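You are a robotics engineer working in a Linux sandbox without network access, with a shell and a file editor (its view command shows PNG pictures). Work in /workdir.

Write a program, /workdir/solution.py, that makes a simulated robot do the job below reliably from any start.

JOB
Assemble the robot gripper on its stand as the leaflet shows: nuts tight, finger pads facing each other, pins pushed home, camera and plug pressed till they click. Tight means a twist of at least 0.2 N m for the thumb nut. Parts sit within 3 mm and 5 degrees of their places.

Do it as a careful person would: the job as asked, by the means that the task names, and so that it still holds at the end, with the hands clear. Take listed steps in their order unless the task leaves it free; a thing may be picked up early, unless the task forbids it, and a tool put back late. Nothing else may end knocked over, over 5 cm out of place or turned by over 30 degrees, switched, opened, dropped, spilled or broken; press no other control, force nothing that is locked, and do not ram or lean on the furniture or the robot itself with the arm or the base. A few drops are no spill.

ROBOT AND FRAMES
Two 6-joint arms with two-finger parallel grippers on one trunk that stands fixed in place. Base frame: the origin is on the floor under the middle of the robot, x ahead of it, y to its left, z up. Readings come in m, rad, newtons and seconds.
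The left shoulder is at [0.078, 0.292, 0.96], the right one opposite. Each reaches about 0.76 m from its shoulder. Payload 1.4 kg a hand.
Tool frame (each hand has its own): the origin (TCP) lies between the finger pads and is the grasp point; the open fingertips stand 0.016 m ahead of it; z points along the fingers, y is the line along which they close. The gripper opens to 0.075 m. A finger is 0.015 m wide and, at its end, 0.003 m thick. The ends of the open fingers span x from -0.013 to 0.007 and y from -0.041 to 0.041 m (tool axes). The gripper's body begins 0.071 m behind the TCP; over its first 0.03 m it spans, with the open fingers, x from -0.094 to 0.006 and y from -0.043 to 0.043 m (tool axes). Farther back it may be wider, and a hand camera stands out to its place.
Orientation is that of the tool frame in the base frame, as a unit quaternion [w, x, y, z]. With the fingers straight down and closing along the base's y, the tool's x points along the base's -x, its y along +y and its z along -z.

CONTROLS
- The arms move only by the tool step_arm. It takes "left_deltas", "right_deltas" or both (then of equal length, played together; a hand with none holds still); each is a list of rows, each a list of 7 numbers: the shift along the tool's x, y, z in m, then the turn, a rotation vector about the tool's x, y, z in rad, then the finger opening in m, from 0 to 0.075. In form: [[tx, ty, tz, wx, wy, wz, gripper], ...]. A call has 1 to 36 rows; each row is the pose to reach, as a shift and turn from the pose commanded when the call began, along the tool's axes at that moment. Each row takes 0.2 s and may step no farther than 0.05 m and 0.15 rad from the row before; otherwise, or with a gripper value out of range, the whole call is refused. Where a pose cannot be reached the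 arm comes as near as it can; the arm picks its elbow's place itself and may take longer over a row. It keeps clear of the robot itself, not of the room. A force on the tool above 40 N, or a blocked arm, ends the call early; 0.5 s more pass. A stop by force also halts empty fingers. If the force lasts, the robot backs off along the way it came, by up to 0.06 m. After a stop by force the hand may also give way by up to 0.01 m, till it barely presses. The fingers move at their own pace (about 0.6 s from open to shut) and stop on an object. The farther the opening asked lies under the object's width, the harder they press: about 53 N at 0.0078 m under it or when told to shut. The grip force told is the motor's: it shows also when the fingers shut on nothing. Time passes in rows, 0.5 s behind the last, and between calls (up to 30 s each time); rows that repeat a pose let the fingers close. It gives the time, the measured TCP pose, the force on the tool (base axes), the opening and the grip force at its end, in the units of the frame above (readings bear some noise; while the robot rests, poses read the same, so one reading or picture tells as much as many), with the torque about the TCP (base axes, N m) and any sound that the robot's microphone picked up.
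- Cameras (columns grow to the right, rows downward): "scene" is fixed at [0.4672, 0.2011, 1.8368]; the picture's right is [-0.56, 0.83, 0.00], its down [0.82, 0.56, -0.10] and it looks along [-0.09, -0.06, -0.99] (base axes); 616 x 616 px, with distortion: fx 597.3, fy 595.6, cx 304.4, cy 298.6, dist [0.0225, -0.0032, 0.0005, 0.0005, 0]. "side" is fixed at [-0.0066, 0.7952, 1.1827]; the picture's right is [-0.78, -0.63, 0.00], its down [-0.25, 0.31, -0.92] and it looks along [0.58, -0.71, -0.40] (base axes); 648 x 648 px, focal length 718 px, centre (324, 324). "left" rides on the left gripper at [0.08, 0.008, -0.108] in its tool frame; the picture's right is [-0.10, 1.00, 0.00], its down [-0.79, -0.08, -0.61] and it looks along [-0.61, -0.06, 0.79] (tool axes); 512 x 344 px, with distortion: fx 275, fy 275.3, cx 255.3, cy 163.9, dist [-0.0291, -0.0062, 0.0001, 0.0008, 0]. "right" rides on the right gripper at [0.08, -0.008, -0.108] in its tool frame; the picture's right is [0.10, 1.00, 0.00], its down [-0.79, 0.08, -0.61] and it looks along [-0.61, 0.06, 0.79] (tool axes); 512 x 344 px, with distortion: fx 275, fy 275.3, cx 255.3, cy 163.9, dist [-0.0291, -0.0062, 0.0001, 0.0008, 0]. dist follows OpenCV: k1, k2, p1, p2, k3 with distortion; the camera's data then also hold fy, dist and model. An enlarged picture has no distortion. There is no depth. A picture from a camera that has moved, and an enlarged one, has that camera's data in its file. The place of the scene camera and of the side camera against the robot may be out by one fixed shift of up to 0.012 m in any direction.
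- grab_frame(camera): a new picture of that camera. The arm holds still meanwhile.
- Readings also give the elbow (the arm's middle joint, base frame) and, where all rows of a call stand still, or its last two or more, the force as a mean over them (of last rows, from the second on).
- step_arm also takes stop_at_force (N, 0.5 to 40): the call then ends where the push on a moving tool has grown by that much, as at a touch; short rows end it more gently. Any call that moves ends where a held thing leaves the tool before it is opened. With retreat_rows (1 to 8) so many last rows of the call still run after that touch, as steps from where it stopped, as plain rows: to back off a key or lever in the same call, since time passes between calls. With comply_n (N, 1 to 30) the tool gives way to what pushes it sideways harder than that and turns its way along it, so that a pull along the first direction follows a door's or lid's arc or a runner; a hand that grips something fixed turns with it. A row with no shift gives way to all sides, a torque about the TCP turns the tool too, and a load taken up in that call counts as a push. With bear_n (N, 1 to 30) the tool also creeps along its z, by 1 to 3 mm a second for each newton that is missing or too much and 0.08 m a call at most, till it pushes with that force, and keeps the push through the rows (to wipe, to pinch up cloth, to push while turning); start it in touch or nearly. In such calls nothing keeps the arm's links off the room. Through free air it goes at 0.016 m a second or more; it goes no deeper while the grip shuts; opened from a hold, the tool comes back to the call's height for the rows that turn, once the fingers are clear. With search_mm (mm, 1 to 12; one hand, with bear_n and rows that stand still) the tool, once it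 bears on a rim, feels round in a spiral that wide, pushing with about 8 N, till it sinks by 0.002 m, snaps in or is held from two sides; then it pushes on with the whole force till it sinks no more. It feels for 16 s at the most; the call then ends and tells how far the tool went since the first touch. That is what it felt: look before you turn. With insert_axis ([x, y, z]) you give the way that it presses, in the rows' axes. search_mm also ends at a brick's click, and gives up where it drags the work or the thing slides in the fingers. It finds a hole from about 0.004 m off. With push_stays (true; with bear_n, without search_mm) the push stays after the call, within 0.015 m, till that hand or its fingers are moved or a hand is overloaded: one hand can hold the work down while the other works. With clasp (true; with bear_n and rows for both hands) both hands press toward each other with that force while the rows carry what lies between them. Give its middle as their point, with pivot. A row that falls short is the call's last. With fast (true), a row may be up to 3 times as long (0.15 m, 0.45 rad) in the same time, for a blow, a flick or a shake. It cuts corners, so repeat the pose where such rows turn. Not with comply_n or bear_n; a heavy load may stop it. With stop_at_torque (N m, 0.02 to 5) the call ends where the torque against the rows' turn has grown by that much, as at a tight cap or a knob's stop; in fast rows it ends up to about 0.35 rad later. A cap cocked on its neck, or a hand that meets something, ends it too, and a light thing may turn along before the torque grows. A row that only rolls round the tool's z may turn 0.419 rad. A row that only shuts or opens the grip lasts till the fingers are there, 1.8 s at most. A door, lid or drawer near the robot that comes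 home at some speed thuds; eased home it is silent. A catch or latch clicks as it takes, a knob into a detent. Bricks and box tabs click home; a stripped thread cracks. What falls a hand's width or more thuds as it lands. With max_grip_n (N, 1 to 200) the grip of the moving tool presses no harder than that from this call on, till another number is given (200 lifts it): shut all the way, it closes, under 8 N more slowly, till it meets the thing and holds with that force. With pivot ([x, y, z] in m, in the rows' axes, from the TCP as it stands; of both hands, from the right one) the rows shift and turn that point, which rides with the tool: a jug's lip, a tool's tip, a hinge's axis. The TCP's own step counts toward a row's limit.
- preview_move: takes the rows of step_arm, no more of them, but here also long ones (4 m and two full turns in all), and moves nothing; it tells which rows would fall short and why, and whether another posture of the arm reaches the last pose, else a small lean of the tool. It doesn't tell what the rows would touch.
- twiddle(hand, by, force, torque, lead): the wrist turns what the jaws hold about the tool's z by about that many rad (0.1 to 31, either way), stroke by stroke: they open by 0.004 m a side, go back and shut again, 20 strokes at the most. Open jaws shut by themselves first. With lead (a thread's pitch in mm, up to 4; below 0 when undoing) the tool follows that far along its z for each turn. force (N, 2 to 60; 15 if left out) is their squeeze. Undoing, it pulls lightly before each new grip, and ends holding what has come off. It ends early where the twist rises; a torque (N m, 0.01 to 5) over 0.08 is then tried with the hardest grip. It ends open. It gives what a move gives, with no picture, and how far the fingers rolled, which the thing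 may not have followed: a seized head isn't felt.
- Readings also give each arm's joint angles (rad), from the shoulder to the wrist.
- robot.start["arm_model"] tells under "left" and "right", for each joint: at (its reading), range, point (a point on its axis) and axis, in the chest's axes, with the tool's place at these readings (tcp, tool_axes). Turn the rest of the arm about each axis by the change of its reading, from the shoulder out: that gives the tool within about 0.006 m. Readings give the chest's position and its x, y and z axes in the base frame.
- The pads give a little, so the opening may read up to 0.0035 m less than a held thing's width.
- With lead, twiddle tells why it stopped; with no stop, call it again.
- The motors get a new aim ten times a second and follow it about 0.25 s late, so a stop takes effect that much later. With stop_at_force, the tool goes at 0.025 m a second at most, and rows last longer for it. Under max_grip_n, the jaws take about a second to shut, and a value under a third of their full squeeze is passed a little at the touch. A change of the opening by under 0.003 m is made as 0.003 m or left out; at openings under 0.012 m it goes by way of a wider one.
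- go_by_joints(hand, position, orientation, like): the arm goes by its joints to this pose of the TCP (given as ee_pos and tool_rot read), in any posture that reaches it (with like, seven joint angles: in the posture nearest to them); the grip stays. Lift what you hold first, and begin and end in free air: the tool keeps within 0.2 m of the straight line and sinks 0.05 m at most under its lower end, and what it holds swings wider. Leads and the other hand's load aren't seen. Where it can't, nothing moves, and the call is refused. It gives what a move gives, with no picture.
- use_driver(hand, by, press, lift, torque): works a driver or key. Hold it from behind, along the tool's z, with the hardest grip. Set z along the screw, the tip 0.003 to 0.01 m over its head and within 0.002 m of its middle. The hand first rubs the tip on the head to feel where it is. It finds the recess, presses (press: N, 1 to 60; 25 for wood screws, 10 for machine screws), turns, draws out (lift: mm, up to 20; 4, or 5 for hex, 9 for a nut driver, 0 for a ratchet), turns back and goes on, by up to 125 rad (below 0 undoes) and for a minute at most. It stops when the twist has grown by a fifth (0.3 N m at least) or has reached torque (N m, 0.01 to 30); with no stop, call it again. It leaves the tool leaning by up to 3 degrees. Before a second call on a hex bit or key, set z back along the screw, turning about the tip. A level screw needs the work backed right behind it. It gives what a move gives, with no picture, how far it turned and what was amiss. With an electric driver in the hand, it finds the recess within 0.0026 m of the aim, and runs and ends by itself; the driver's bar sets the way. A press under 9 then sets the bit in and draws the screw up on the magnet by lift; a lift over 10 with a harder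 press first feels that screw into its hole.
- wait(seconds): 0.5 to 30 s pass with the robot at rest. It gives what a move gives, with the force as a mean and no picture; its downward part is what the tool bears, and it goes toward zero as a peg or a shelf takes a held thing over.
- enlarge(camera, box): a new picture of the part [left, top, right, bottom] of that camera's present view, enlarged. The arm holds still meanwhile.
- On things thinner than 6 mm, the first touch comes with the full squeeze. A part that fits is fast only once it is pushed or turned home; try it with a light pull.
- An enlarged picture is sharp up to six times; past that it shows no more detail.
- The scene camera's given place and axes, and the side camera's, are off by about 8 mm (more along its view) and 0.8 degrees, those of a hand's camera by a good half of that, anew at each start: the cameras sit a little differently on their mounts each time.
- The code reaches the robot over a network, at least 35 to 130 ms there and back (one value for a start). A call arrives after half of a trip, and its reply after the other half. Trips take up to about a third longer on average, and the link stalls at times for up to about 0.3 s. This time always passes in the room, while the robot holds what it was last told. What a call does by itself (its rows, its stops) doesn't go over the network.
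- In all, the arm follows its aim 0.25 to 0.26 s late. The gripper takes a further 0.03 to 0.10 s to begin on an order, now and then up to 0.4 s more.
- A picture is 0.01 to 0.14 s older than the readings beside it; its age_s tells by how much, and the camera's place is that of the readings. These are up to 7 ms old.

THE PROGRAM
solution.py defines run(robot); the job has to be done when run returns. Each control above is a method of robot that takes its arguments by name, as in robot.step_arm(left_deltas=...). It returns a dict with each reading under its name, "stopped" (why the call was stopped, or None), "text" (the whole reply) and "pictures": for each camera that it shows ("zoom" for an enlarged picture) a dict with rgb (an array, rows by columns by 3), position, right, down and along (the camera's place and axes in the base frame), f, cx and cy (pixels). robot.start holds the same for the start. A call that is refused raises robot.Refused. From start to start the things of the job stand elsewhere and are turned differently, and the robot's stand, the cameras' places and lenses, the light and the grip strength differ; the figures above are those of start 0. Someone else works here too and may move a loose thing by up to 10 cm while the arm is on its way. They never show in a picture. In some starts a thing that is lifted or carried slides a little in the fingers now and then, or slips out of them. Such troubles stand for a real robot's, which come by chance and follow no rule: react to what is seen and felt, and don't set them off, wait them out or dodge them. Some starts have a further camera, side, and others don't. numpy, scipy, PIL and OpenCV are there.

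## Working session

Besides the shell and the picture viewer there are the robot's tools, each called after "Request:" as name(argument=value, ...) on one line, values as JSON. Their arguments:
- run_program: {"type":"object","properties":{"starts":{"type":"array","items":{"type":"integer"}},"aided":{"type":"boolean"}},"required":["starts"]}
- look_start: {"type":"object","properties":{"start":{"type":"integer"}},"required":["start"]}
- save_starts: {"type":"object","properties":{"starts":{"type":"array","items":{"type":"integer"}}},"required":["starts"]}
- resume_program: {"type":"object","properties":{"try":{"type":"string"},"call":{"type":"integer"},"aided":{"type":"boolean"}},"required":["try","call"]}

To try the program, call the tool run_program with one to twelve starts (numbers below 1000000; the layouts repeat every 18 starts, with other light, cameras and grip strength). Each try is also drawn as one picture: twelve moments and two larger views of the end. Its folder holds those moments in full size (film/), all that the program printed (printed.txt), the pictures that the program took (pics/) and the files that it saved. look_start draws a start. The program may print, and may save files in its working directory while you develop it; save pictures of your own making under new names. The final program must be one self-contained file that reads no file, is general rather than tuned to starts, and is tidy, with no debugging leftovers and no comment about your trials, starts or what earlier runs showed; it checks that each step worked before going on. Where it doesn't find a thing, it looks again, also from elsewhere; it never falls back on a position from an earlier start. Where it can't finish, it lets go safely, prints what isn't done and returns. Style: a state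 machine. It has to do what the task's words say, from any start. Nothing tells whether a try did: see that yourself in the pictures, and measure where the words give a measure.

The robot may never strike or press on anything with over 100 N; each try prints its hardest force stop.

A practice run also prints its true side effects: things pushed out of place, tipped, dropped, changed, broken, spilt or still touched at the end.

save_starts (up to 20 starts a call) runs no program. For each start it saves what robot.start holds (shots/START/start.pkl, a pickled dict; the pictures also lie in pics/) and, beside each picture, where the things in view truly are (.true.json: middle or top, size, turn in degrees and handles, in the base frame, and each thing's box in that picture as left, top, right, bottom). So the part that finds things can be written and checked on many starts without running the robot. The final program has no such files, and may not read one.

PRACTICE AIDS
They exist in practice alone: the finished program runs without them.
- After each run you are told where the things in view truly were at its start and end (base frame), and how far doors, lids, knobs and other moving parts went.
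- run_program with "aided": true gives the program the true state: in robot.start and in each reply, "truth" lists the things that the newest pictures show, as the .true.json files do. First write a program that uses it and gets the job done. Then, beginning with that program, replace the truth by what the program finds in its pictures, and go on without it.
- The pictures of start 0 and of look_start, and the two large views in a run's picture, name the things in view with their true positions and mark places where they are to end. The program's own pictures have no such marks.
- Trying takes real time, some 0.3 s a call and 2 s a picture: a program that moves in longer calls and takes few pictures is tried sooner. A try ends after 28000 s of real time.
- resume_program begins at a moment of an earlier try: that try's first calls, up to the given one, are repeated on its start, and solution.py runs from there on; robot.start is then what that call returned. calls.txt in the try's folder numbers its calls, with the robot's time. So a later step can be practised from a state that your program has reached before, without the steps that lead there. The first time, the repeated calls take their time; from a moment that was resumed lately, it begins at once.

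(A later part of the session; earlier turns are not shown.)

```bash
cd /workdir; cat src/f_belief.py src/g_fit.py
```

```text
# ---------------------------------------------------------------- what is believed to be where

def spread(shift, turn):
    """A covariance from deviations in mm and degrees, one number or three each."""
    return np.diag(np.concatenate([np.ones(3) * shift * MM, np.ones(3) * turn * DEG]) ** 2)


def difference(A, B):
    """The six numbers that nudge the pose A to B."""
    D = inv(A) @ B
    return np.concatenate([D[:3, 3], rotvec(D)])


def apart(A, B):
    """How far two poses differ, a turn counting as the way that it makes at 50 mm."""
    return np.linalg.norm(difference(A, B) * [1, 1, 1, 0.05, 0.05, 0.05])


class Frame:
    """A pose in a parent frame whose error is a part of the belief."""

    def __init__(self, belief, parent, local, covariance):
        self.belief, self.parent, self.local = belief, parent, local
        self.at = belief.add(self, covariance)

    def correct(self, d):
        self.local = nudge(self.local, d)

    def slope(self):
        return np.eye(6)

    @property
    def T(self):
        return self.parent.T @ self.local if self.parent else self.local

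    def jacobian(self):
        """How this frame moves in itself with each error of the belief."""
        J = adjoint(inv(self.local)) @ self.parent.jacobian() if self.parent else np.zeros((6, len(self.belief.P)))
        J[:, self.at] += self.slope()
        return J

    def seen_from(self, other):
        """The pose in another frame (None: the room), and its Jacobian."""
        if other is None:
            return self.T, self.jacobian()
        M = inv(other.T) @ self.T
        return M, self.jacobian() - adjoint(inv(M)) @ other.jacobian()

    def doubt(self, other=None):
        J = self.seen_from(other)[1]
        return J @ self.belief.P @ J.T

    def attach(self, parent):
        """Ride with another parent from now on."""
        self.local, J = self.seen_from(parent)
        self.parent = parent
        P = self.belief.P
        P[self.at] = J @ P
        P[:, self.at] = P @ J.T

    def reset(self, parent, local, covariance):
        self.parent, self.local = parent, local
        self.belief.P[self.at] = self.belief.P[:, self.at] = 0
        self.loosen(covariance)

    def loosen(self, covariance):
        self.belief.P[self.at, self.at] += covariance

    def shift_by(self, D):
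        """Move by D in its own frame, taking the doubt along."""
        A, P = adjoint(inv(D)), self.belief.P
        self.local = self.local @ D
        P[self.at] = A @ P[self.at]
        P[:, self.at] = P[:, self.at] @ A.T

    def fade(self, share, covariance):
        """Keep only a share of what was learnt about an error that comes and goes."""
        self.local = between(pose(), self.local, share)
        self.belief.P[self.at] *= share
        self.belief.P[:, self.at] *= share
        self.loosen((1 - share ** 2) * covariance)


class Joints(Frame):
    """The tool as the joints really put it: their readings err by offsets, scales, sag and backlash."""

    DEVIATION = np.concatenate([np.array([0.5, 1.8, 1.8, 3, 3, 3]) * DEG, [0.015] * 6, [0.05, 0.05, 0.05, 0.15, 0.001]])
    USUAL = np.array([0, 0.8, 1.2, 1.0, math.pi / 2, 0])

    def __init__(self, belief, parent, kinematics):
        super().__init__(belief, parent, pose(), np.diag(self.DEVIATION ** 2))
        self.kinematics = kinematics
        self.errors = np.zeros(len(self.DEVIATION))
        self.errors[-1] = 0.002
        self.q, self.lag, self._slope = None, 0.0, None

    def terms(self, q, lag):
        _, elbow, pitch, wrist, T = self.kinematics.frames(q)
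        out = unit((pitch - self.kinematics.foot) * [1, 1, 0])
        elbow, pitch, hand = (np.array([elbow, pitch, (wrist + T[:3, 3]) / 2]) - self.kinematics.foot) @ out
        A = np.zeros((6, len(self.errors)))
        A[:, :6], A[:, 6:12] = np.eye(6), np.diag(q - self.USUAL)
        A[1, 12], A[1, 13], A[2, 14], A[3, 15] = pitch - 0.4, elbow - 0.15, pitch - elbow - 0.22, hand - pitch
        A[0, 16] = -lag
        return A

    def lag_at(self, q):
        """Which side of its backlash the first joint is on after going straight to q."""
        return float(np.clip(self.lag + (q[0] - self.q[0]) / 0.003, -1, 1)) if self.q is not None else 0.0

    def pass_by(self, q):
        self.lag, self.q = self.lag_at(q), q

    def read(self, q):
        self.pass_by(q)
        self.correct(0)

    def correct(self, d):
        self.errors = self.errors + d
        self.local = self.kinematics.frames(self.q + self.terms(self.q, self.lag) @ self.errors)[-1]
        self._slope = None

    def slope(self):
        if self._slope is None:
            A = self.terms(self.q, self.lag)
            self._slope = self.kinematics.jacobian(self.q + A @ self.errors) @ A
        return self._slope


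class Belief:
    """One Kalman filter over the errors of the cameras, the arms and the things."""

    def __init__(self):
        self.P = np.zeros((0, 0))
        self.frames = []

    def add(self, frame, covariance):
        at = slice(len(self.P), len(self.P) + len(covariance))
        self.P = np.pad(self.P, (0, len(covariance)))
        self.P[at, at] = covariance
        self.frames.append(frame)
        return at

    def learn(self, frame, viewer, M, H, g):
        """Take in a fit of `frame` as seen from `viewer`: the normal equations H, g at the pose M."""
        total = np.zeros(len(self.P))
        for _ in range(3):
            now, J = frame.seen_from(viewer)
            gain = self.P @ J.T @ np.linalg.inv(np.eye(6) + H @ J @ self.P @ J.T)
            step = gain @ (g - H @ (difference(M, now) - J @ total)) - total
            total += step
            for other in self.frames:
                other.correct(step[other.at])
            if np.abs(step).max() < 0.002:
                break
        self.P -= gain @ H @ J @ self.P
        self.P = (self.P + self.P.T) / 2


# ---------------------------------------------------------------- fitting a shape to a picture

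def coarseness(radius, reach=0):
    """How far to shrink a picture to look for a thing of this radius within this reach (pixels)."""
    need = max(radius / 20, reach / BORDER)
    return next((shrink for shrink in (1, 2, 3, 4, 6, 8, 12) if shrink >= need), 16)


def slide(picture, shape, M, S, blockers, shrink):
    """The best score that sliding the shape over the picture finds, given the covariance S of M, and its pose."""
    sight = Sight(picture, shape, M, blockers, 1.5 * shrink)
    if len(sight.X) < 8:
        return 0.0, M
    A = sight.motion(M).mean(0)
    C = A @ S @ A.T + np.eye(2) * shrink ** 2 / 4
    reach = int(min(3 * math.sqrt(np.linalg.eigvalsh(C)[1]) / shrink + 1, BORDER))
    shifts = np.stack(np.meshgrid(*[np.arange(-reach, reach + 1) * shrink] * 2), -1)
    scores = shift_scores(picture, sight.probes(M, shrink), reach, shrink)
    scores = scores - 0.025 * (shifts @ np.linalg.inv(C) * shifts).sum(-1)
    best = np.unravel_index(scores.argmax(), scores.shape)
    return float(scores[best]), nudge(M, S @ A.T @ np.linalg.solve(C, shifts[best]))


class Fit:
    """A shape fitted to a picture, from its expected pose M in the camera's frame and the covariance S of that.

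    `support` is the share of its edges that were found, `likeness` tells how well its colours fit, `shown` is the
    length of the edges that should show (m) and `surprise` the squared distance from M in deviations.
    """

    def __init__(self, picture, shape, M, S, blockers=(), begin=None):
        self.picture, self.M = picture, M if begin is None else begin
        self.support = self.likeness = self.surprise = self.merit = 0.0
        self.H, self.g = np.zeros((6, 6)), np.zeros(6)
        S = S + spread(0.02, 0.02)
        sight = self.sight = Sight(picture, shape, self.M, blockers)
        self.shown = len(sight.X) * sight.length
        if len(sight.X) < 10:
            self.shown = 0.0
            return
        radius = np.linalg.norm(np.ptp(sight.X, axis=0)) / 2
        finest = max(1.2, 0.3 * MM * sight.scale)
        width = 2.0 * coarseness(radius * sight.scale)
        if begin is None:
            B = sight.motion(M)
            wobble = math.sqrt(((B @ S) * B).sum() / len(B))
            if wobble > 2 * finest:
                self.M = self._rough(shape, S, blockers, B, coarseness(radius * sight.scale, 2 * wobble))
            width = min(width, 1.5 * wobble)
        prior = np.linalg.inv(S)
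        while True:
            width = max(width, finest)
            sight = self.sight = Sight(picture, shape, self.M, blockers)
            sight.look(self.M, 2.5 * width)
            for _ in range(3):
                H, g = sight.equations(self.M, width)
                self.M = nudge(self.M, np.linalg.solve(H + prior, g - prior @ difference(M, self.M)))
            if width == finest:
                break
            width /= 2
        H, g = sight.equations(self.M, width)
        self.H, self.g = self._tempered(H, g, radius)
        self.support, self.likeness = sight.support(self.M, 1.3 * width), sight.likeness(self.M)
        self.shown = len(sight.X) * sight.length
        self.surprise = float(difference(M, self.M) @ np.linalg.solve(S + self.bias, difference(M, self.M)))
        self.merit = self.support * (0.4 + 0.6 * self.likeness)

    def place_only(self):
        """Normal equations that tell no more than where in the picture the shape is."""
        A = self.sight.motion(self.M).mean(0)
        blur = 1.5 + 0.02 * np.linalg.norm(np.ptp(self.sight.X, axis=0)) * self.sight.scale
        return A.T @ A / blur ** 2, np.zeros(6)

    def _rough(self, shape, S, blockers, B, shrink):
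        """Slide the shape over the picture, for several values of its most doubtful other motion."""
        A = B.mean(0)
        rest = S - S @ A.T @ np.linalg.solve(A @ S @ A.T + np.eye(2), A @ S)
        sizes, ways = np.linalg.eig(rest @ np.einsum("nij,nik->jk", B, B) / len(B))
        way, size = ways[:, sizes.real.argmax()].real, math.sqrt(max(sizes.real.max(), 1e-9))
        way = way * size / math.sqrt(((B @ way) ** 2).sum() / len(B))
        count = min(int(size / shrink + 0.3), 5)
        tries = []
        for k in np.linspace(-2, 2, 2 * count + 1) if count else [0]:
            score, M = slide(self.picture, shape, nudge(self.M, k * way), S, blockers, shrink)
            tries.append((score - 0.025 * k * k, M))
        return max(tries, key=lambda entry: entry[0])[1]

    def _tempered(self, H, g, radius):
        """Edges are never seen quite where they are, however many samples agree."""
        blur = 0.06 * MM + 0.15 / self.sight.scale
        middle = self.sight.X.mean(0)
        view = middle - self.sight.eye
        bias = np.zeros((6, 6))
        bias[:3, :3] = np.eye(3) * blur ** 2 + np.outer(view, view) * ((blur / radius) ** 2 + 0.001 ** 2)
        bias[3:, 3:] = np.eye(3) * ((1.5 * blur / radius) ** 2 + 0.001 ** 2)
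        A = adjoint(pose(middle))
        self.bias = A @ bias @ A.T
        soften = np.linalg.inv(np.eye(6) + H @ self.bias)
        return soften @ H, soften @ g


def at_rest(kind, T, shift, turn, rise=0.2, tilt=0.3):
    """The covariance of a pose T that is doubtful along the bench (mm, degrees) and far less so out of it."""
    A = adjoint(inv(T) @ pose(apply(T, kind.middle)))
    return A @ spread([shift, shift, rise], [tilt, tilt, turn]) @ A.T


def laid_flat(kind, T):
    """The pose at rest on the bench that is nearest to T."""
    up = max(kind.rests + kind.rare_rests, key=lambda axis: axis @ T[2, :3])
    turn = T[:3, :3] @ kind.resting(up, 0, (0, 0))[:3, :3].T
    return kind.resting(up, heading(turn[:, 0]), apply(T, kind.middle))


def hunt(picture, camera, kind, spot, reach, blockers, thorough=False, rise=0.0):
    """The best fit of a resting thing of this kind within about `reach` mm of a spot; `camera` is the camera's pose.

    A thorough hunt also tries the rarer ways to rest, and whether the thing leans on something.
    """
    blockers = in_the_way(blockers, apply(inv(camera), spot), kind.radius + reach * MM)
    camera = pose(-EZ * rise) @ camera
    shrink = coarseness(kind.radius * picture.f / np.linalg.norm(camera[:3, 3] - [*spot[:2], BENCH]) * 1.2)
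    tries = []
    for up in kind.rests + kind.rare_rests * thorough:
        upright = abs(up[2]) == 1
        count = 1 if upright and kind.spin == 0 else 30 // (kind.spin if upright else 1)
        for yaw in np.arange(count) * 12 * DEG:
            T = kind.resting(up, yaw, spot)
            score, M = slide(picture, kind.shape, inv(camera) @ T, at_rest(kind, T, reach / 2, 0.1), blockers, shrink)
            tries.append((score, laid_flat(kind, camera @ M)))
    tries.sort(key=lambda entry: -entry[0])

    def fit(T, *doubt):
        return Fit(picture, kind.shape, inv(camera) @ T, at_rest(kind, T, 6, 12, *doubt), blockers, inv(camera) @ T)

    tried = []
    for score, T in tries:
        if len(tried) < 4 + 2 * thorough and score > 0.7 * tries[0][0] > 0:
            tried += [T] * all(angle(inv(T) @ other) > 20 * DEG for other in tried)
    fits = sorted((fit(T, 0.8, 0.5) for T in tried), key=lambda entry: -entry.merit)
    if thorough and fits and fits[0].merit < 0.6:
        for T in [camera @ flat.M for flat in fits[:3]]:
            for tilt in (0 * EX, EX, -EX, EY, -EY):
                leaning = fit(turned(tilt * 14 * DEG, apply(T, kind.middle)) @ T, 5, 8)
                fits += [leaning] * (leaning.merit > fits[0].merit + 0.1)
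    return max(fits, key=lambda entry: entry.merit, default=None)


def on_plane(picture, camera, uv, height):
    """Where the rays of some pixels meet a level plane; those that don't are sent far away."""
    rays = picture.ray(uv) @ camera[:3, :3].T
    return camera[:3, 3] + rays * (height - camera[2, 3]) / np.minimum(rays[..., 2:], -0.05)


def likely_spots(picture, camera, kind, region, rise):
    """Spots where something of this kind's size and colour stands out, best first; `region` tells where to look."""
    scale = picture.f / max((camera[2, 3] - BENCH) / max(-camera[2, 2], 0.5), 0.05)
    size = np.sort(kind.size)[1] * scale * (0.3 if kind.radius > 0.05 else 0.25)
    maps = picture.maps(1)[:, BORDER:-BORDER, BORDER:-BORDER]
    height = apply(kind.resting(kind.rests[0], 0, (0, 0)), kind.middle)[2] + rise
    spots = on_plane(picture, camera, np.stack(np.meshgrid(*map(np.arange, picture.size)), -1), height)
    hue = {WHITE: 0.3, METAL: 0.3, BLACK: 1.5}.get(kind.colour, 2.5)
    mixed = ((1 - maps[TABLE] + hue * maps[kind.colour]) / (1 + hue) * region(spots)).astype(np.float32)
    response = cv2.GaussianBlur(mixed, (0, 0), size) - cv2.GaussianBlur(mixed, (0, 0), 2.5 * size)
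    response *= cv2.GaussianBlur(maps[TABLE], (0, 0), 0.03 * scale) > 0.12
    peaks = (response == cv2.dilate(response, np.ones((2 * int(2 * size) + 3,) * 2))) & (response > 0.03)
    return spots[peaks][np.argsort(-response[peaks])]
```

```bash
cd /workdir; cat src/i_room.py src/j_world.py
```

```text
# ---------------------------------------------------------------- the room

class Room:
    """The bench and whatever stands on or round it that is not a known thing.

    Its frame lies on the bench top under the stand, with y toward the back. Wide patches at the back that no camera
    has seen as bare bench are leaflets, which lean back. Whatever else hides the bench from the scene camera is a
    pile of voxels, from which each later view carves those that it looks through. Only dark piles count as tall.
    """

    CELL, VOXEL, LEAN = 2 * MM, 8 * MM, 14 * DEG
    LOW, SIZE = np.array([-0.72, -0.32, 0]), np.array([1.44, 0.68, 0.208])

    def __init__(self, stand, picture, camera):
        self.cells = self._grid(self.CELL, [1, 1, 0])[:, :, 0]
        self.voxels = self._grid(self.VOXEL, [1, 1, 1])
        self.T = stand
        self.T = stand @ turned(EZ * self._skew(picture, camera))
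        self.eye = apply(inv(self.T), camera[:3, 3])
        self.floor = np.zeros(self.cells.shape[:2], bool)
        self.air = np.zeros(self.voxels.shape[:3], bool)
        self.see(picture, camera)
        self.top = self.floor.copy()
        self.in_view = picture.inside(picture.pixels(apply(inv(camera) @ self.T, self.cells)), 2)
        bench = self._big(ndimage.binary_opening(self.floor, iterations=3), 2000)
        ranges = [self.cells[:, 0, 0][bench.sum(1) > 20], self.cells[0, :, 1][bench.sum(0) > 20]]
        self.low, self.high = np.array([(ticks.min(), ticks.max()) for ticks in ranges]).T
        self.maps = None

    def _grid(self, step, axes):
        ticks = [low + (np.arange(round(size / step)) + 0.5) * step if used else [0]
                 for low, size, used in zip(self.LOW, self.SIZE, axes)]
        return np.stack(np.meshgrid(*ticks, indexing="ij"), -1).astype(np.float32)

    @staticmethod
    def _light(picture, share):
        return picture.rgb.max(2) > share * picture.table[2]

    def _width(self, X, picture, camera, mask=None):
        """For points in the room's frame: how wide (m) the bare bench, or a mask, shows round each."""
        if mask is None:
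            mask = cv2.medianBlur(picture.maps(1)[TABLE, BORDER:-BORDER, BORDER:-BORDER], 3) > 0.5
        width = cv2.distanceTransform(mask.astype(np.uint8), cv2.DIST_L2, 3).clip(0, 99)
        C = apply(inv(camera) @ self.T, X)
        uv = picture.pixels(C)
        at = np.round(uv).clip(0, picture.size - 1).astype(int)
        return width[at[..., 1], at[..., 0]] * C[..., 2].clip(0) / picture.f * picture.inside(uv)

    @staticmethod
    def _big(mask, area):
        labels = ndimage.label(mask)[0]
        return (np.bincount(labels.ravel()) > area)[labels] & mask

    def _skew(self, picture, camera):
        """The direction of the bench's long edges."""
        bench = self._big(self._width(self.cells, picture, camera) > 0, 2000)
        rim = self.cells[bench & ~ndimage.binary_erosion(bench, iterations=2)]
        rim = rim[picture.inside(picture.pixels(apply(inv(camera) @ self.T, rim)), 8) & (rim[:, 1] < -0.08)]
        turns = np.arange(-12, 12.1, 0.25) * DEG
        counts = [np.histogram(rim @ rot(EZ * turn)[:, 1], np.arange(-0.5, 0, 4 * MM))[0].max() for turn in turns]
        return turns[np.argmax(counts)] if max(counts) > 100 else 0.0

    def see(self, picture, camera):
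        self.floor |= self._width(self.cells, picture, camera) > 0
        self.air[~self.air] = self._width(self.voxels[~self.air], picture, camera) > 0.75 * self.VOXEL
        high = ~self.air & (self.voxels[..., 2] > 0.065)
        self.air[high] = self._width(self.voxels[high], picture, camera, self._light(picture, 0.7)) > 0.75 * self.VOXEL
        self.maps = None

    def explain(self, shape, T):
        """A known thing accounts for the room it takes and for the bench that it hides from the scene camera."""
        T = inv(self.T) @ T
        near = np.linalg.norm(self.cells - T[:3, 3], axis=-1) < 0.2
        behind = hidden(self.cells[near], self.eye, moved(shape.solids, T), None, 7 * MM)
        self.floor[near] |= behind
        self.top[near] |= behind
        near = np.linalg.norm(self.voxels - T[:3, 3], axis=-1) < 0.15
        self.air[near] |= shape.distance(apply(inv(T), self.voxels[near])) < 12 * MM
        X = apply(T, shape.cloud)[:, :2]
        self.low, self.high = np.minimum(self.low, X.min(0) - 0.01), np.maximum(self.high, X.max(0) + 0.01)
        self.maps = None

    def _build(self):
        u, v = self.cells[..., 0], self.cells[..., 1]
        within = ((self.cells[..., :2] > self.low + 6 * MM) & (self.cells[..., :2] < self.high - 6 * MM)).all(-1)
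        taken = (~ndimage.binary_opening(self.floor, iterations=2) | ~within) & (v > 0.05)
        boards = cv2.morphologyEx(taken.astype(np.uint8), cv2.MORPH_OPEN, np.ones((101, 45))) > 0
        to_boards = (ndimage.distance_transform_edt(~boards) - ndimage.distance_transform_edt(boards)) * self.CELL
        front = v[boards & (np.abs(u) < 0.1)].min(initial=1.0)
        piles = ~np.where(self.in_view, self.top, self.floor) & within & (v < front - 8 * MM)
        piles = self._big(ndimage.binary_opening(piles), 20)
        piles = ndimage.binary_dilation(piles, iterations=2)
        X = self.voxels[~self.air]
        shadows = self.eye + (X - self.eye) * self.eye[2] / (self.eye[2] - X[:, 2:])
        solid = ~self.air
        solid[~self.air] = ndimage.map_coordinates(piles, (shadows - self.LOW)[:, :2].T / self.CELL - 0.5, order=0)
        solid = np.pad(self._big(solid, 3), ((0, 0), (0, 0), (0, 6)))
        self.maps = to_boards, ndimage.distance_transform_edt(~solid) * self.VOXEL

    def seen_bare(self, X):
        at = (apply(inv(self.T), X) - self.LOW)[:, :2].T / self.CELL - 0.5
        return ndimage.map_coordinates(self.floor, at, order=0)

    def on_bench(self, X, margin=0.0):
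        X = apply(inv(self.T), X)[..., :2]
        return ((X > self.low + margin) & (X < self.high - margin)).all(-1)

    def distances(self, X):
        """How far points are from the bench's surroundings, and how far from the piles."""
        if self.maps is None:
            self._build()
        low, high, (to_boards, to_piles) = self.low, self.high, self.maps
        u, v, h = (X := apply(inv(self.T), X)).T
        ends = np.maximum(np.minimum(u - low[0], high[0] - u) + 0.018, low[1] - 0.03 - v)
        at = np.stack([u - self.LOW[0], v - h * math.tan(self.LEAN) - self.LOW[1]]) / self.CELL - 0.5
        boards = np.maximum(ndimage.map_coordinates(to_boards, at, order=0, mode="nearest"), h - 0.31)
        piles = ndimage.map_coordinates(to_piles, (X - self.LOW).T / self.VOXEL - 0.5, order=1, cval=0.2)
        return np.minimum(np.minimum(ends, high[1] + 0.01 - v), boards), piles - 2 * MM


# ---------------------------------------------------------------- seeing and keeping clear

class Thing(Frame):
    """A part or a fixture. `trust` adds up how well the pictures bore it out."""

    def __init__(self, belief, kind, T):
        super().__init__(belief, None, T, spread(0.05, 0.05))
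        self.kind, self.shape = kind, kind.shape
        self.fitted, self.trust, self.label = False, 0.0, 0.0
        self.settled = self.explained = np.zeros(3)

    def lay(self, T):
        """Believe no more than that it rests about at T: flat on the bench, if that is nearly so."""
        flat = laid_flat(self.kind, T)
        if apart(flat, T) < 3.5 * MM:
            self.reset(None, flat, at_rest(self.kind, flat, 15, 5, 0.4, 0.5))
        else:
            self.reset(None, T, at_rest(self.kind, T, 15, 5, 5, 5))
        self.label = 0.0

    @property
    def middle(self):
        return apply(self.T, self.kind.middle)


def in_jaws(local, size):
    """The covariance of a held thing's pose, which the jaws fix only along the line in which they close."""
    A = adjoint(inv(local))
    return A @ spread([size, 0.25, size], [0.4, size + 1, 0.4]) @ A.T


class Ghost:
    """The room that a part is going to take."""

    def __init__(self, kind, T):
        self.kind, self.shape, self.T, self.middle = kind, kind.shape, T, apply(T, kind.middle)


class Eye:
    """A camera. It keeps its pictures until an arm moves."""

    def __init__(self, robot, name, frame, hand=None):
        self.robot, self.name, self.frame, self.hand = robot, name, frame, hand
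        self.lens = Picture(robot.start["pictures"][name])
        self.table = self.lens.table
        self.kept, self.kept_at = [], None

    def box_round(self, uv):
        """The part of the view to enlarge so as to show some pixels; None if that is about the whole."""
        size = self.lens.size
        low, high = uv.min(0).clip(0, size), uv.max(0).clip(0, size)
        share = max(((high - low + 12) / size).max(), 1 / 6)
        if share > 0.8:
            return None
        low = ((low + high - share * size) / 2).clip(0, size * (1 - share))
        return [int(v) for v in (*low, *np.minimum(low + share * size + 1, size))]

    def shoot(self, box):
        reply = self.robot.enlarge(camera=self.name, box=box) if box else self.robot.grab_frame(camera=self.name)
        picture = Picture(reply["pictures"]["zoom" if box else self.name])
        if self.hand:
            self.hand.read(picture.told @ inv(self.hand.mount))
        self.kept.append(picture)
        return picture


class World:
    """What the robot knows, and its ways to learn more."""

    def __init__(self, robot):
        self.belief = Belief()
        self.hands = [Hand(robot, name, self.belief) for name in ("left", "right")]
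        self.eyes = {hand: Eye(robot, hand.name, hand.camera, hand) for hand in self.hands}
        told = Picture(robot.start["pictures"]["scene"]).told
        self.scene = Eye(robot, "scene", Frame(self.belief, None, told, spread([9, 9, 15], 0.8)))
        self.things, self.stand, self.room = [], None, None

    def blockers(self, eye, but=None):
        """The solids that may hide something from an eye, in its frame."""
        into = inv(eye.frame.T)
        solids = [solid for thing in self.things if thing is not but for solid in moved(thing.shape.solids, into @ thing.T)]
        if eye.hand:
            return solids + moved(GRIPPER.solids(eye.hand.opening)[3:], into @ eye.hand.tool.T)
        return solids + [solid for hand in self.hands for solid in moved(hand.solids(), into)]

    def picture(self, eye, X=None, margin=0.0):
        """A picture of the whole view, or one enlarged round the points X with a margin (m)."""
        moves = sum(hand.moves for hand in self.hands)
        if eye.kept_at != moves:
            eye.kept, eye.kept_at = [], moves
        box, C = None, eye.lens.ray(np.array([(0, 0), eye.lens.size - 1]))
        if X is not None:
            C = apply(inv(eye.frame.T), X)
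            C = np.vstack([C + margin * np.array([1, 1, 0]), C - margin * np.array([1, 1, 0])])
            C = C[C[:, 2] > 0.02]
            uv = eye.lens.pixels(C)
            if not eye.lens.inside(uv).any():
                return None
            box, C = eye.box_round(uv), C[eye.lens.inside(uv)]
        wanted = eye.lens.f * (eye.lens.size[0] / (box[2] - box[0]) if box else 1)
        for picture in eye.kept:
            if picture.f > 0.7 * wanted and picture.inside(picture.pixels(C), -1).all():
                return picture
        picture = eye.shoot(box)
        self._tint(eye, picture)
        return picture

    def _tint(self, eye, picture):
        """Read the bench top's tints where it should show."""
        camera = eye.frame.T
        uv = np.stack(np.meshgrid(*[np.linspace(5, n - 6, 26) for n in picture.size]), -1).reshape(-1, 2)
        spots = on_plane(picture, camera, uv, BENCH)
        X = apply(inv(camera), spots)
        bare = self.room.seen_bare(spots) if self.room else np.linalg.norm(spots[:, :2] - [0.45, 0], axis=1) < 0.35
        picture.table = eye.table
        picture.read_table(uv[bare][~hidden(X[bare], np.zeros(3), self.blockers(eye), None, 3 * MM)])
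        eye.table = picture.table

    def fit(self, eye, frame, shape, blockers):
        """Fit a shape where it is believed to be, in a picture enlarged to suit."""
        margin = 3 * math.sqrt(np.linalg.eigvalsh(frame.doubt(eye.frame)[:3, :3])[-1]) + 3 * MM
        picture = self.picture(eye, apply(frame.T, shape.rows[::5, :3]), margin)
        if picture is None:
            return None
        return Fit(picture, shape, frame.seen_from(eye.frame)[0], frame.doubt(eye.frame), blockers)

    def _hiding(self, eye, thing):
        """The solids in front of a thing, or None if too little of it can show."""
        M = thing.seen_from(eye.frame)[0]
        blockers = in_the_way(self.blockers(eye, thing), apply(M, thing.kind.middle), thing.kind.radius + 0.02)
        sight = Sight(eye.lens, thing.shape, M, blockers, 0.5)
        return blockers if len(sight.X) * sight.length > 0.8 * thing.kind.radius else None

    def take_bearings(self, eye):
        """Place a hand's camera roughly by where the things show in its whole view."""
        picture = self.picture(eye)
        for thing in sorted(self.things, key=lambda t: -t.kind.radius * (1 + (t.kind is BRACKET))):
            blockers = self._hiding(eye, thing)
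            if blockers is not None:
                fit = Fit(picture, thing.shape, thing.seen_from(eye.frame)[0], thing.doubt(eye.frame), blockers)
                if fit.merit > 0.3 and fit.sight.framed > 0.6:
                    self.belief.learn(thing, eye.frame, fit.M, *fit.place_only())

    def watch(self, eye, thing):
        """Look at a thing and learn from it. Returns how well it showed (0 to 1), or None if it can't show there."""
        blockers = self._hiding(eye, thing)
        fit = None if blockers is None else self.fit(eye, thing, thing.shape, blockers)
        if fit is None or not fit.shown:
            return None
        if fit.surprise > 25 and fit.merit > 0.35 and not thing.fitted and not thing.parent:
            thing.loosen(at_rest(thing.kind, thing.T, 4, 4, 1, 1))
            fit = self.fit(eye, thing, thing.shape, blockers)
        merit = fit.merit if fit.surprise < 30 else 0.0
        if merit > 0.35:
            self.belief.learn(thing, eye.frame, fit.M, fit.H, fit.g)
            if thing.kind is BODY and not thing.fitted:
                self._read_label(thing, fit)
        thing.trust += (merit - 0.42) * min(fit.shown / (3 * thing.kind.radius), 1) * (1 if eye.hand else 0.3)
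        return merit

    def examine(self, eye, thing):
        """Watch a loose thing, after trying whether it lies, or sits in the jaws, otherwise than believed."""
        kind, blockers = thing.kind, self._hiding(eye, thing)
        picture = None if blockers is None else self.picture(eye, apply(thing.T, thing.shape.cloud), 0.012)
        if picture is None:
            return None
        fit = Fit(picture, thing.shape, thing.seen_from(eye.frame)[0], thing.doubt(eye.frame), blockers)
        if thing.parent:
            starts = [turned(EY * turn * DEG, EZ * 0.008) @ thing.local for turn in range(-20, 21, 4)]
            rival = max((Fit(picture, thing.shape, inv(eye.frame.local) @ local, in_jaws(local, 3), blockers)
                         for local in starts), key=lambda entry: entry.merit)
        else:
            rival = hunt(picture, eye.frame.T, kind, thing.middle, 15, self.blockers(eye, thing), True)
        log('examine', kind.name, f'{fit.merit:.2f} sur {fit.surprise:.0f}', rival and f'{rival.merit:.2f} {off(fit.M, rival.M)}')
        if rival and rival.merit > max((fit.merit + 0.04) * (fit.surprise < 30), 0.35):
            if thing.parent:
                thing.reset(thing.parent, eye.frame.local @ rival.M, in_jaws(eye.frame.local @ rival.M, 3))
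            else:
                thing.lay(eye.frame.T @ rival.M)
        return self.watch(eye, thing)

    def _read_label(self, body, fit):
        """Only its label tells the body's front from its back."""
        spots = np.stack(np.meshgrid(np.linspace(-20, 20, 9), [-22.3], np.linspace(18, 35, 5)), -1).reshape(-1, 3)
        frame = np.array([(x, -22.3, z) for x in np.linspace(-22, 22, 9) for z in (12, 40)])
        for side in (1, -1):
            inner, outer = spots * [1, side, 1] * MM, frame * [1, side, 1] * MM
            facing = -side * unit(fit.sight.eye - inner.mean(0))[1]
            X = np.vstack([inner, outer])
            uv = fit.picture.pixels(apply(fit.M, X))
            shows = fit.picture.inside(uv) & ~hidden(X, fit.sight.eye, fit.sight.blockers, None, 0.0)
            if facing > 0.15 and shows[:len(inner)].mean() > 0.4 and shows[len(inner):].mean() > 0.3:
                light = np.where(shows, fit.picture.sample(uv[:, None]).mean((1, 2)), np.nan) + 5
                contrast = np.nanpercentile(light[:len(inner)], 70) / np.nanmedian(light[len(inner):])
                body.label += side * facing * float(np.clip(math.log(contrast / 1.4) / 0.3, -1, 1))
        if body.label < 0:
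            body.label = -body.label
            body.shift_by(turned(EZ * math.pi))

    def watch_jaws(self, hand):
        """The jaws' outline tells how the camera sits on the hand."""
        fit = self.fit(self.eyes[hand], hand.tool, GRIPPER.outline(hand.opening), [])
        if fit.support > 0.4 and fit.surprise < 30:
            self.belief.learn(hand.tool, hand.camera, fit.M, fit.H, fit.g)
        return fit.support

    def candidates(self, eye, kinds, count, near=None, thorough=False, rise=0.0, but=None):
        """Resting things of some kinds that an eye sees and that are not known yet: (merit, kind, pose), best first."""
        whole, camera, found = self.picture(eye), eye.frame.T, []
        blockers = self.blockers(eye, but)

        def region(X):
            reach = np.min([np.linalg.norm((X - hand.kinematics.foot)[..., :2], axis=-1) for hand in self.hands], 0)
            return ((reach < 0.78) & (self.room.on_bench(X, 0.002) if self.room else X[..., 0] > 0.25)
                    & (near is None or np.linalg.norm((X - near)[..., :2], axis=-1) < 0.16))

        for kind in kinds:
            reach = max(0.6 * kind.radius, 0.015)
            spots = likely_spots(whole, camera, kind, region, rise)
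            spots = spots[~hidden(apply(inv(camera), spots), np.zeros(3), blockers, None, 0.0)]
            if self.room and len(spots):
                spots = spots[self.room.distances(spots)[0] > -0.025]
            for spot in spots[:count]:
                picture = self.picture(eye, spot[None], 1.2 * kind.radius + reach)
                fit = picture and hunt(picture, camera, kind, spot, reach / MM, blockers, thorough, rise)
                if fit and fit.merit > 0.33 and fit.shown > 1.2 * kind.radius:
                    found.append((fit.merit * math.sqrt(fit.sight.framed), kind, camera @ fit.M))
        found.sort(key=lambda entry: -entry[0])
        best, known = [], [(0, thing.kind, thing.T) for thing in self.things if thing is not but]
        for merit, kind, T in found:
            if not any(overlap(kind, T, other, U) for _, other, U in best + known):
                best.append((merit, kind, T))
        return best

    def add(self, eye, kind, T):
        thing = Thing(self.belief, kind, T)
        thing.lay(T)
        self.things.append(thing)
        self.watch(eye, thing)
        return thing

    def clearance(self, X, radii, but=None, within=0.03, ghosts=()):
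        """For rows of balls: each row's least distance to hard things, to piles and to the bench top."""
        flat = X.reshape(-1, 3)
        hard, piles = self.room.distances(flat)
        low, high = flat.min(0) - 0.09, flat.max(0) + 0.09
        reach = np.broadcast_to(radii, X.shape[:-1]).ravel() + within
        for thing in (*self.things, *ghosts):
            middle, radius = thing.middle, thing.kind.radius
            if thing is not but and (middle + radius > low).all() and (middle - radius < high).all():
                near = np.flatnonzero(((flat - middle) ** 2).sum(1) < (radius + reach) ** 2)
                hard[near] = np.minimum(hard[near], thing.shape.distance(apply(inv(thing.T), flat[near])))
        return [(d.reshape(X.shape[:-1]) - radii).min(-1) for d in (hard, piles, flat[:, 2] - BENCH)]


def overlap(kind, T, other, U):
    """Whether two things would take up the same room."""
    if kind.radius > other.radius:
        kind, T, other, U = other, U, kind, T
    X = apply(inv(U) @ T, kind.middle + 0.7 * (kind.shape.cloud - kind.middle))
    return (other.shape.distance(X) < 0).mean() > 0.1
```

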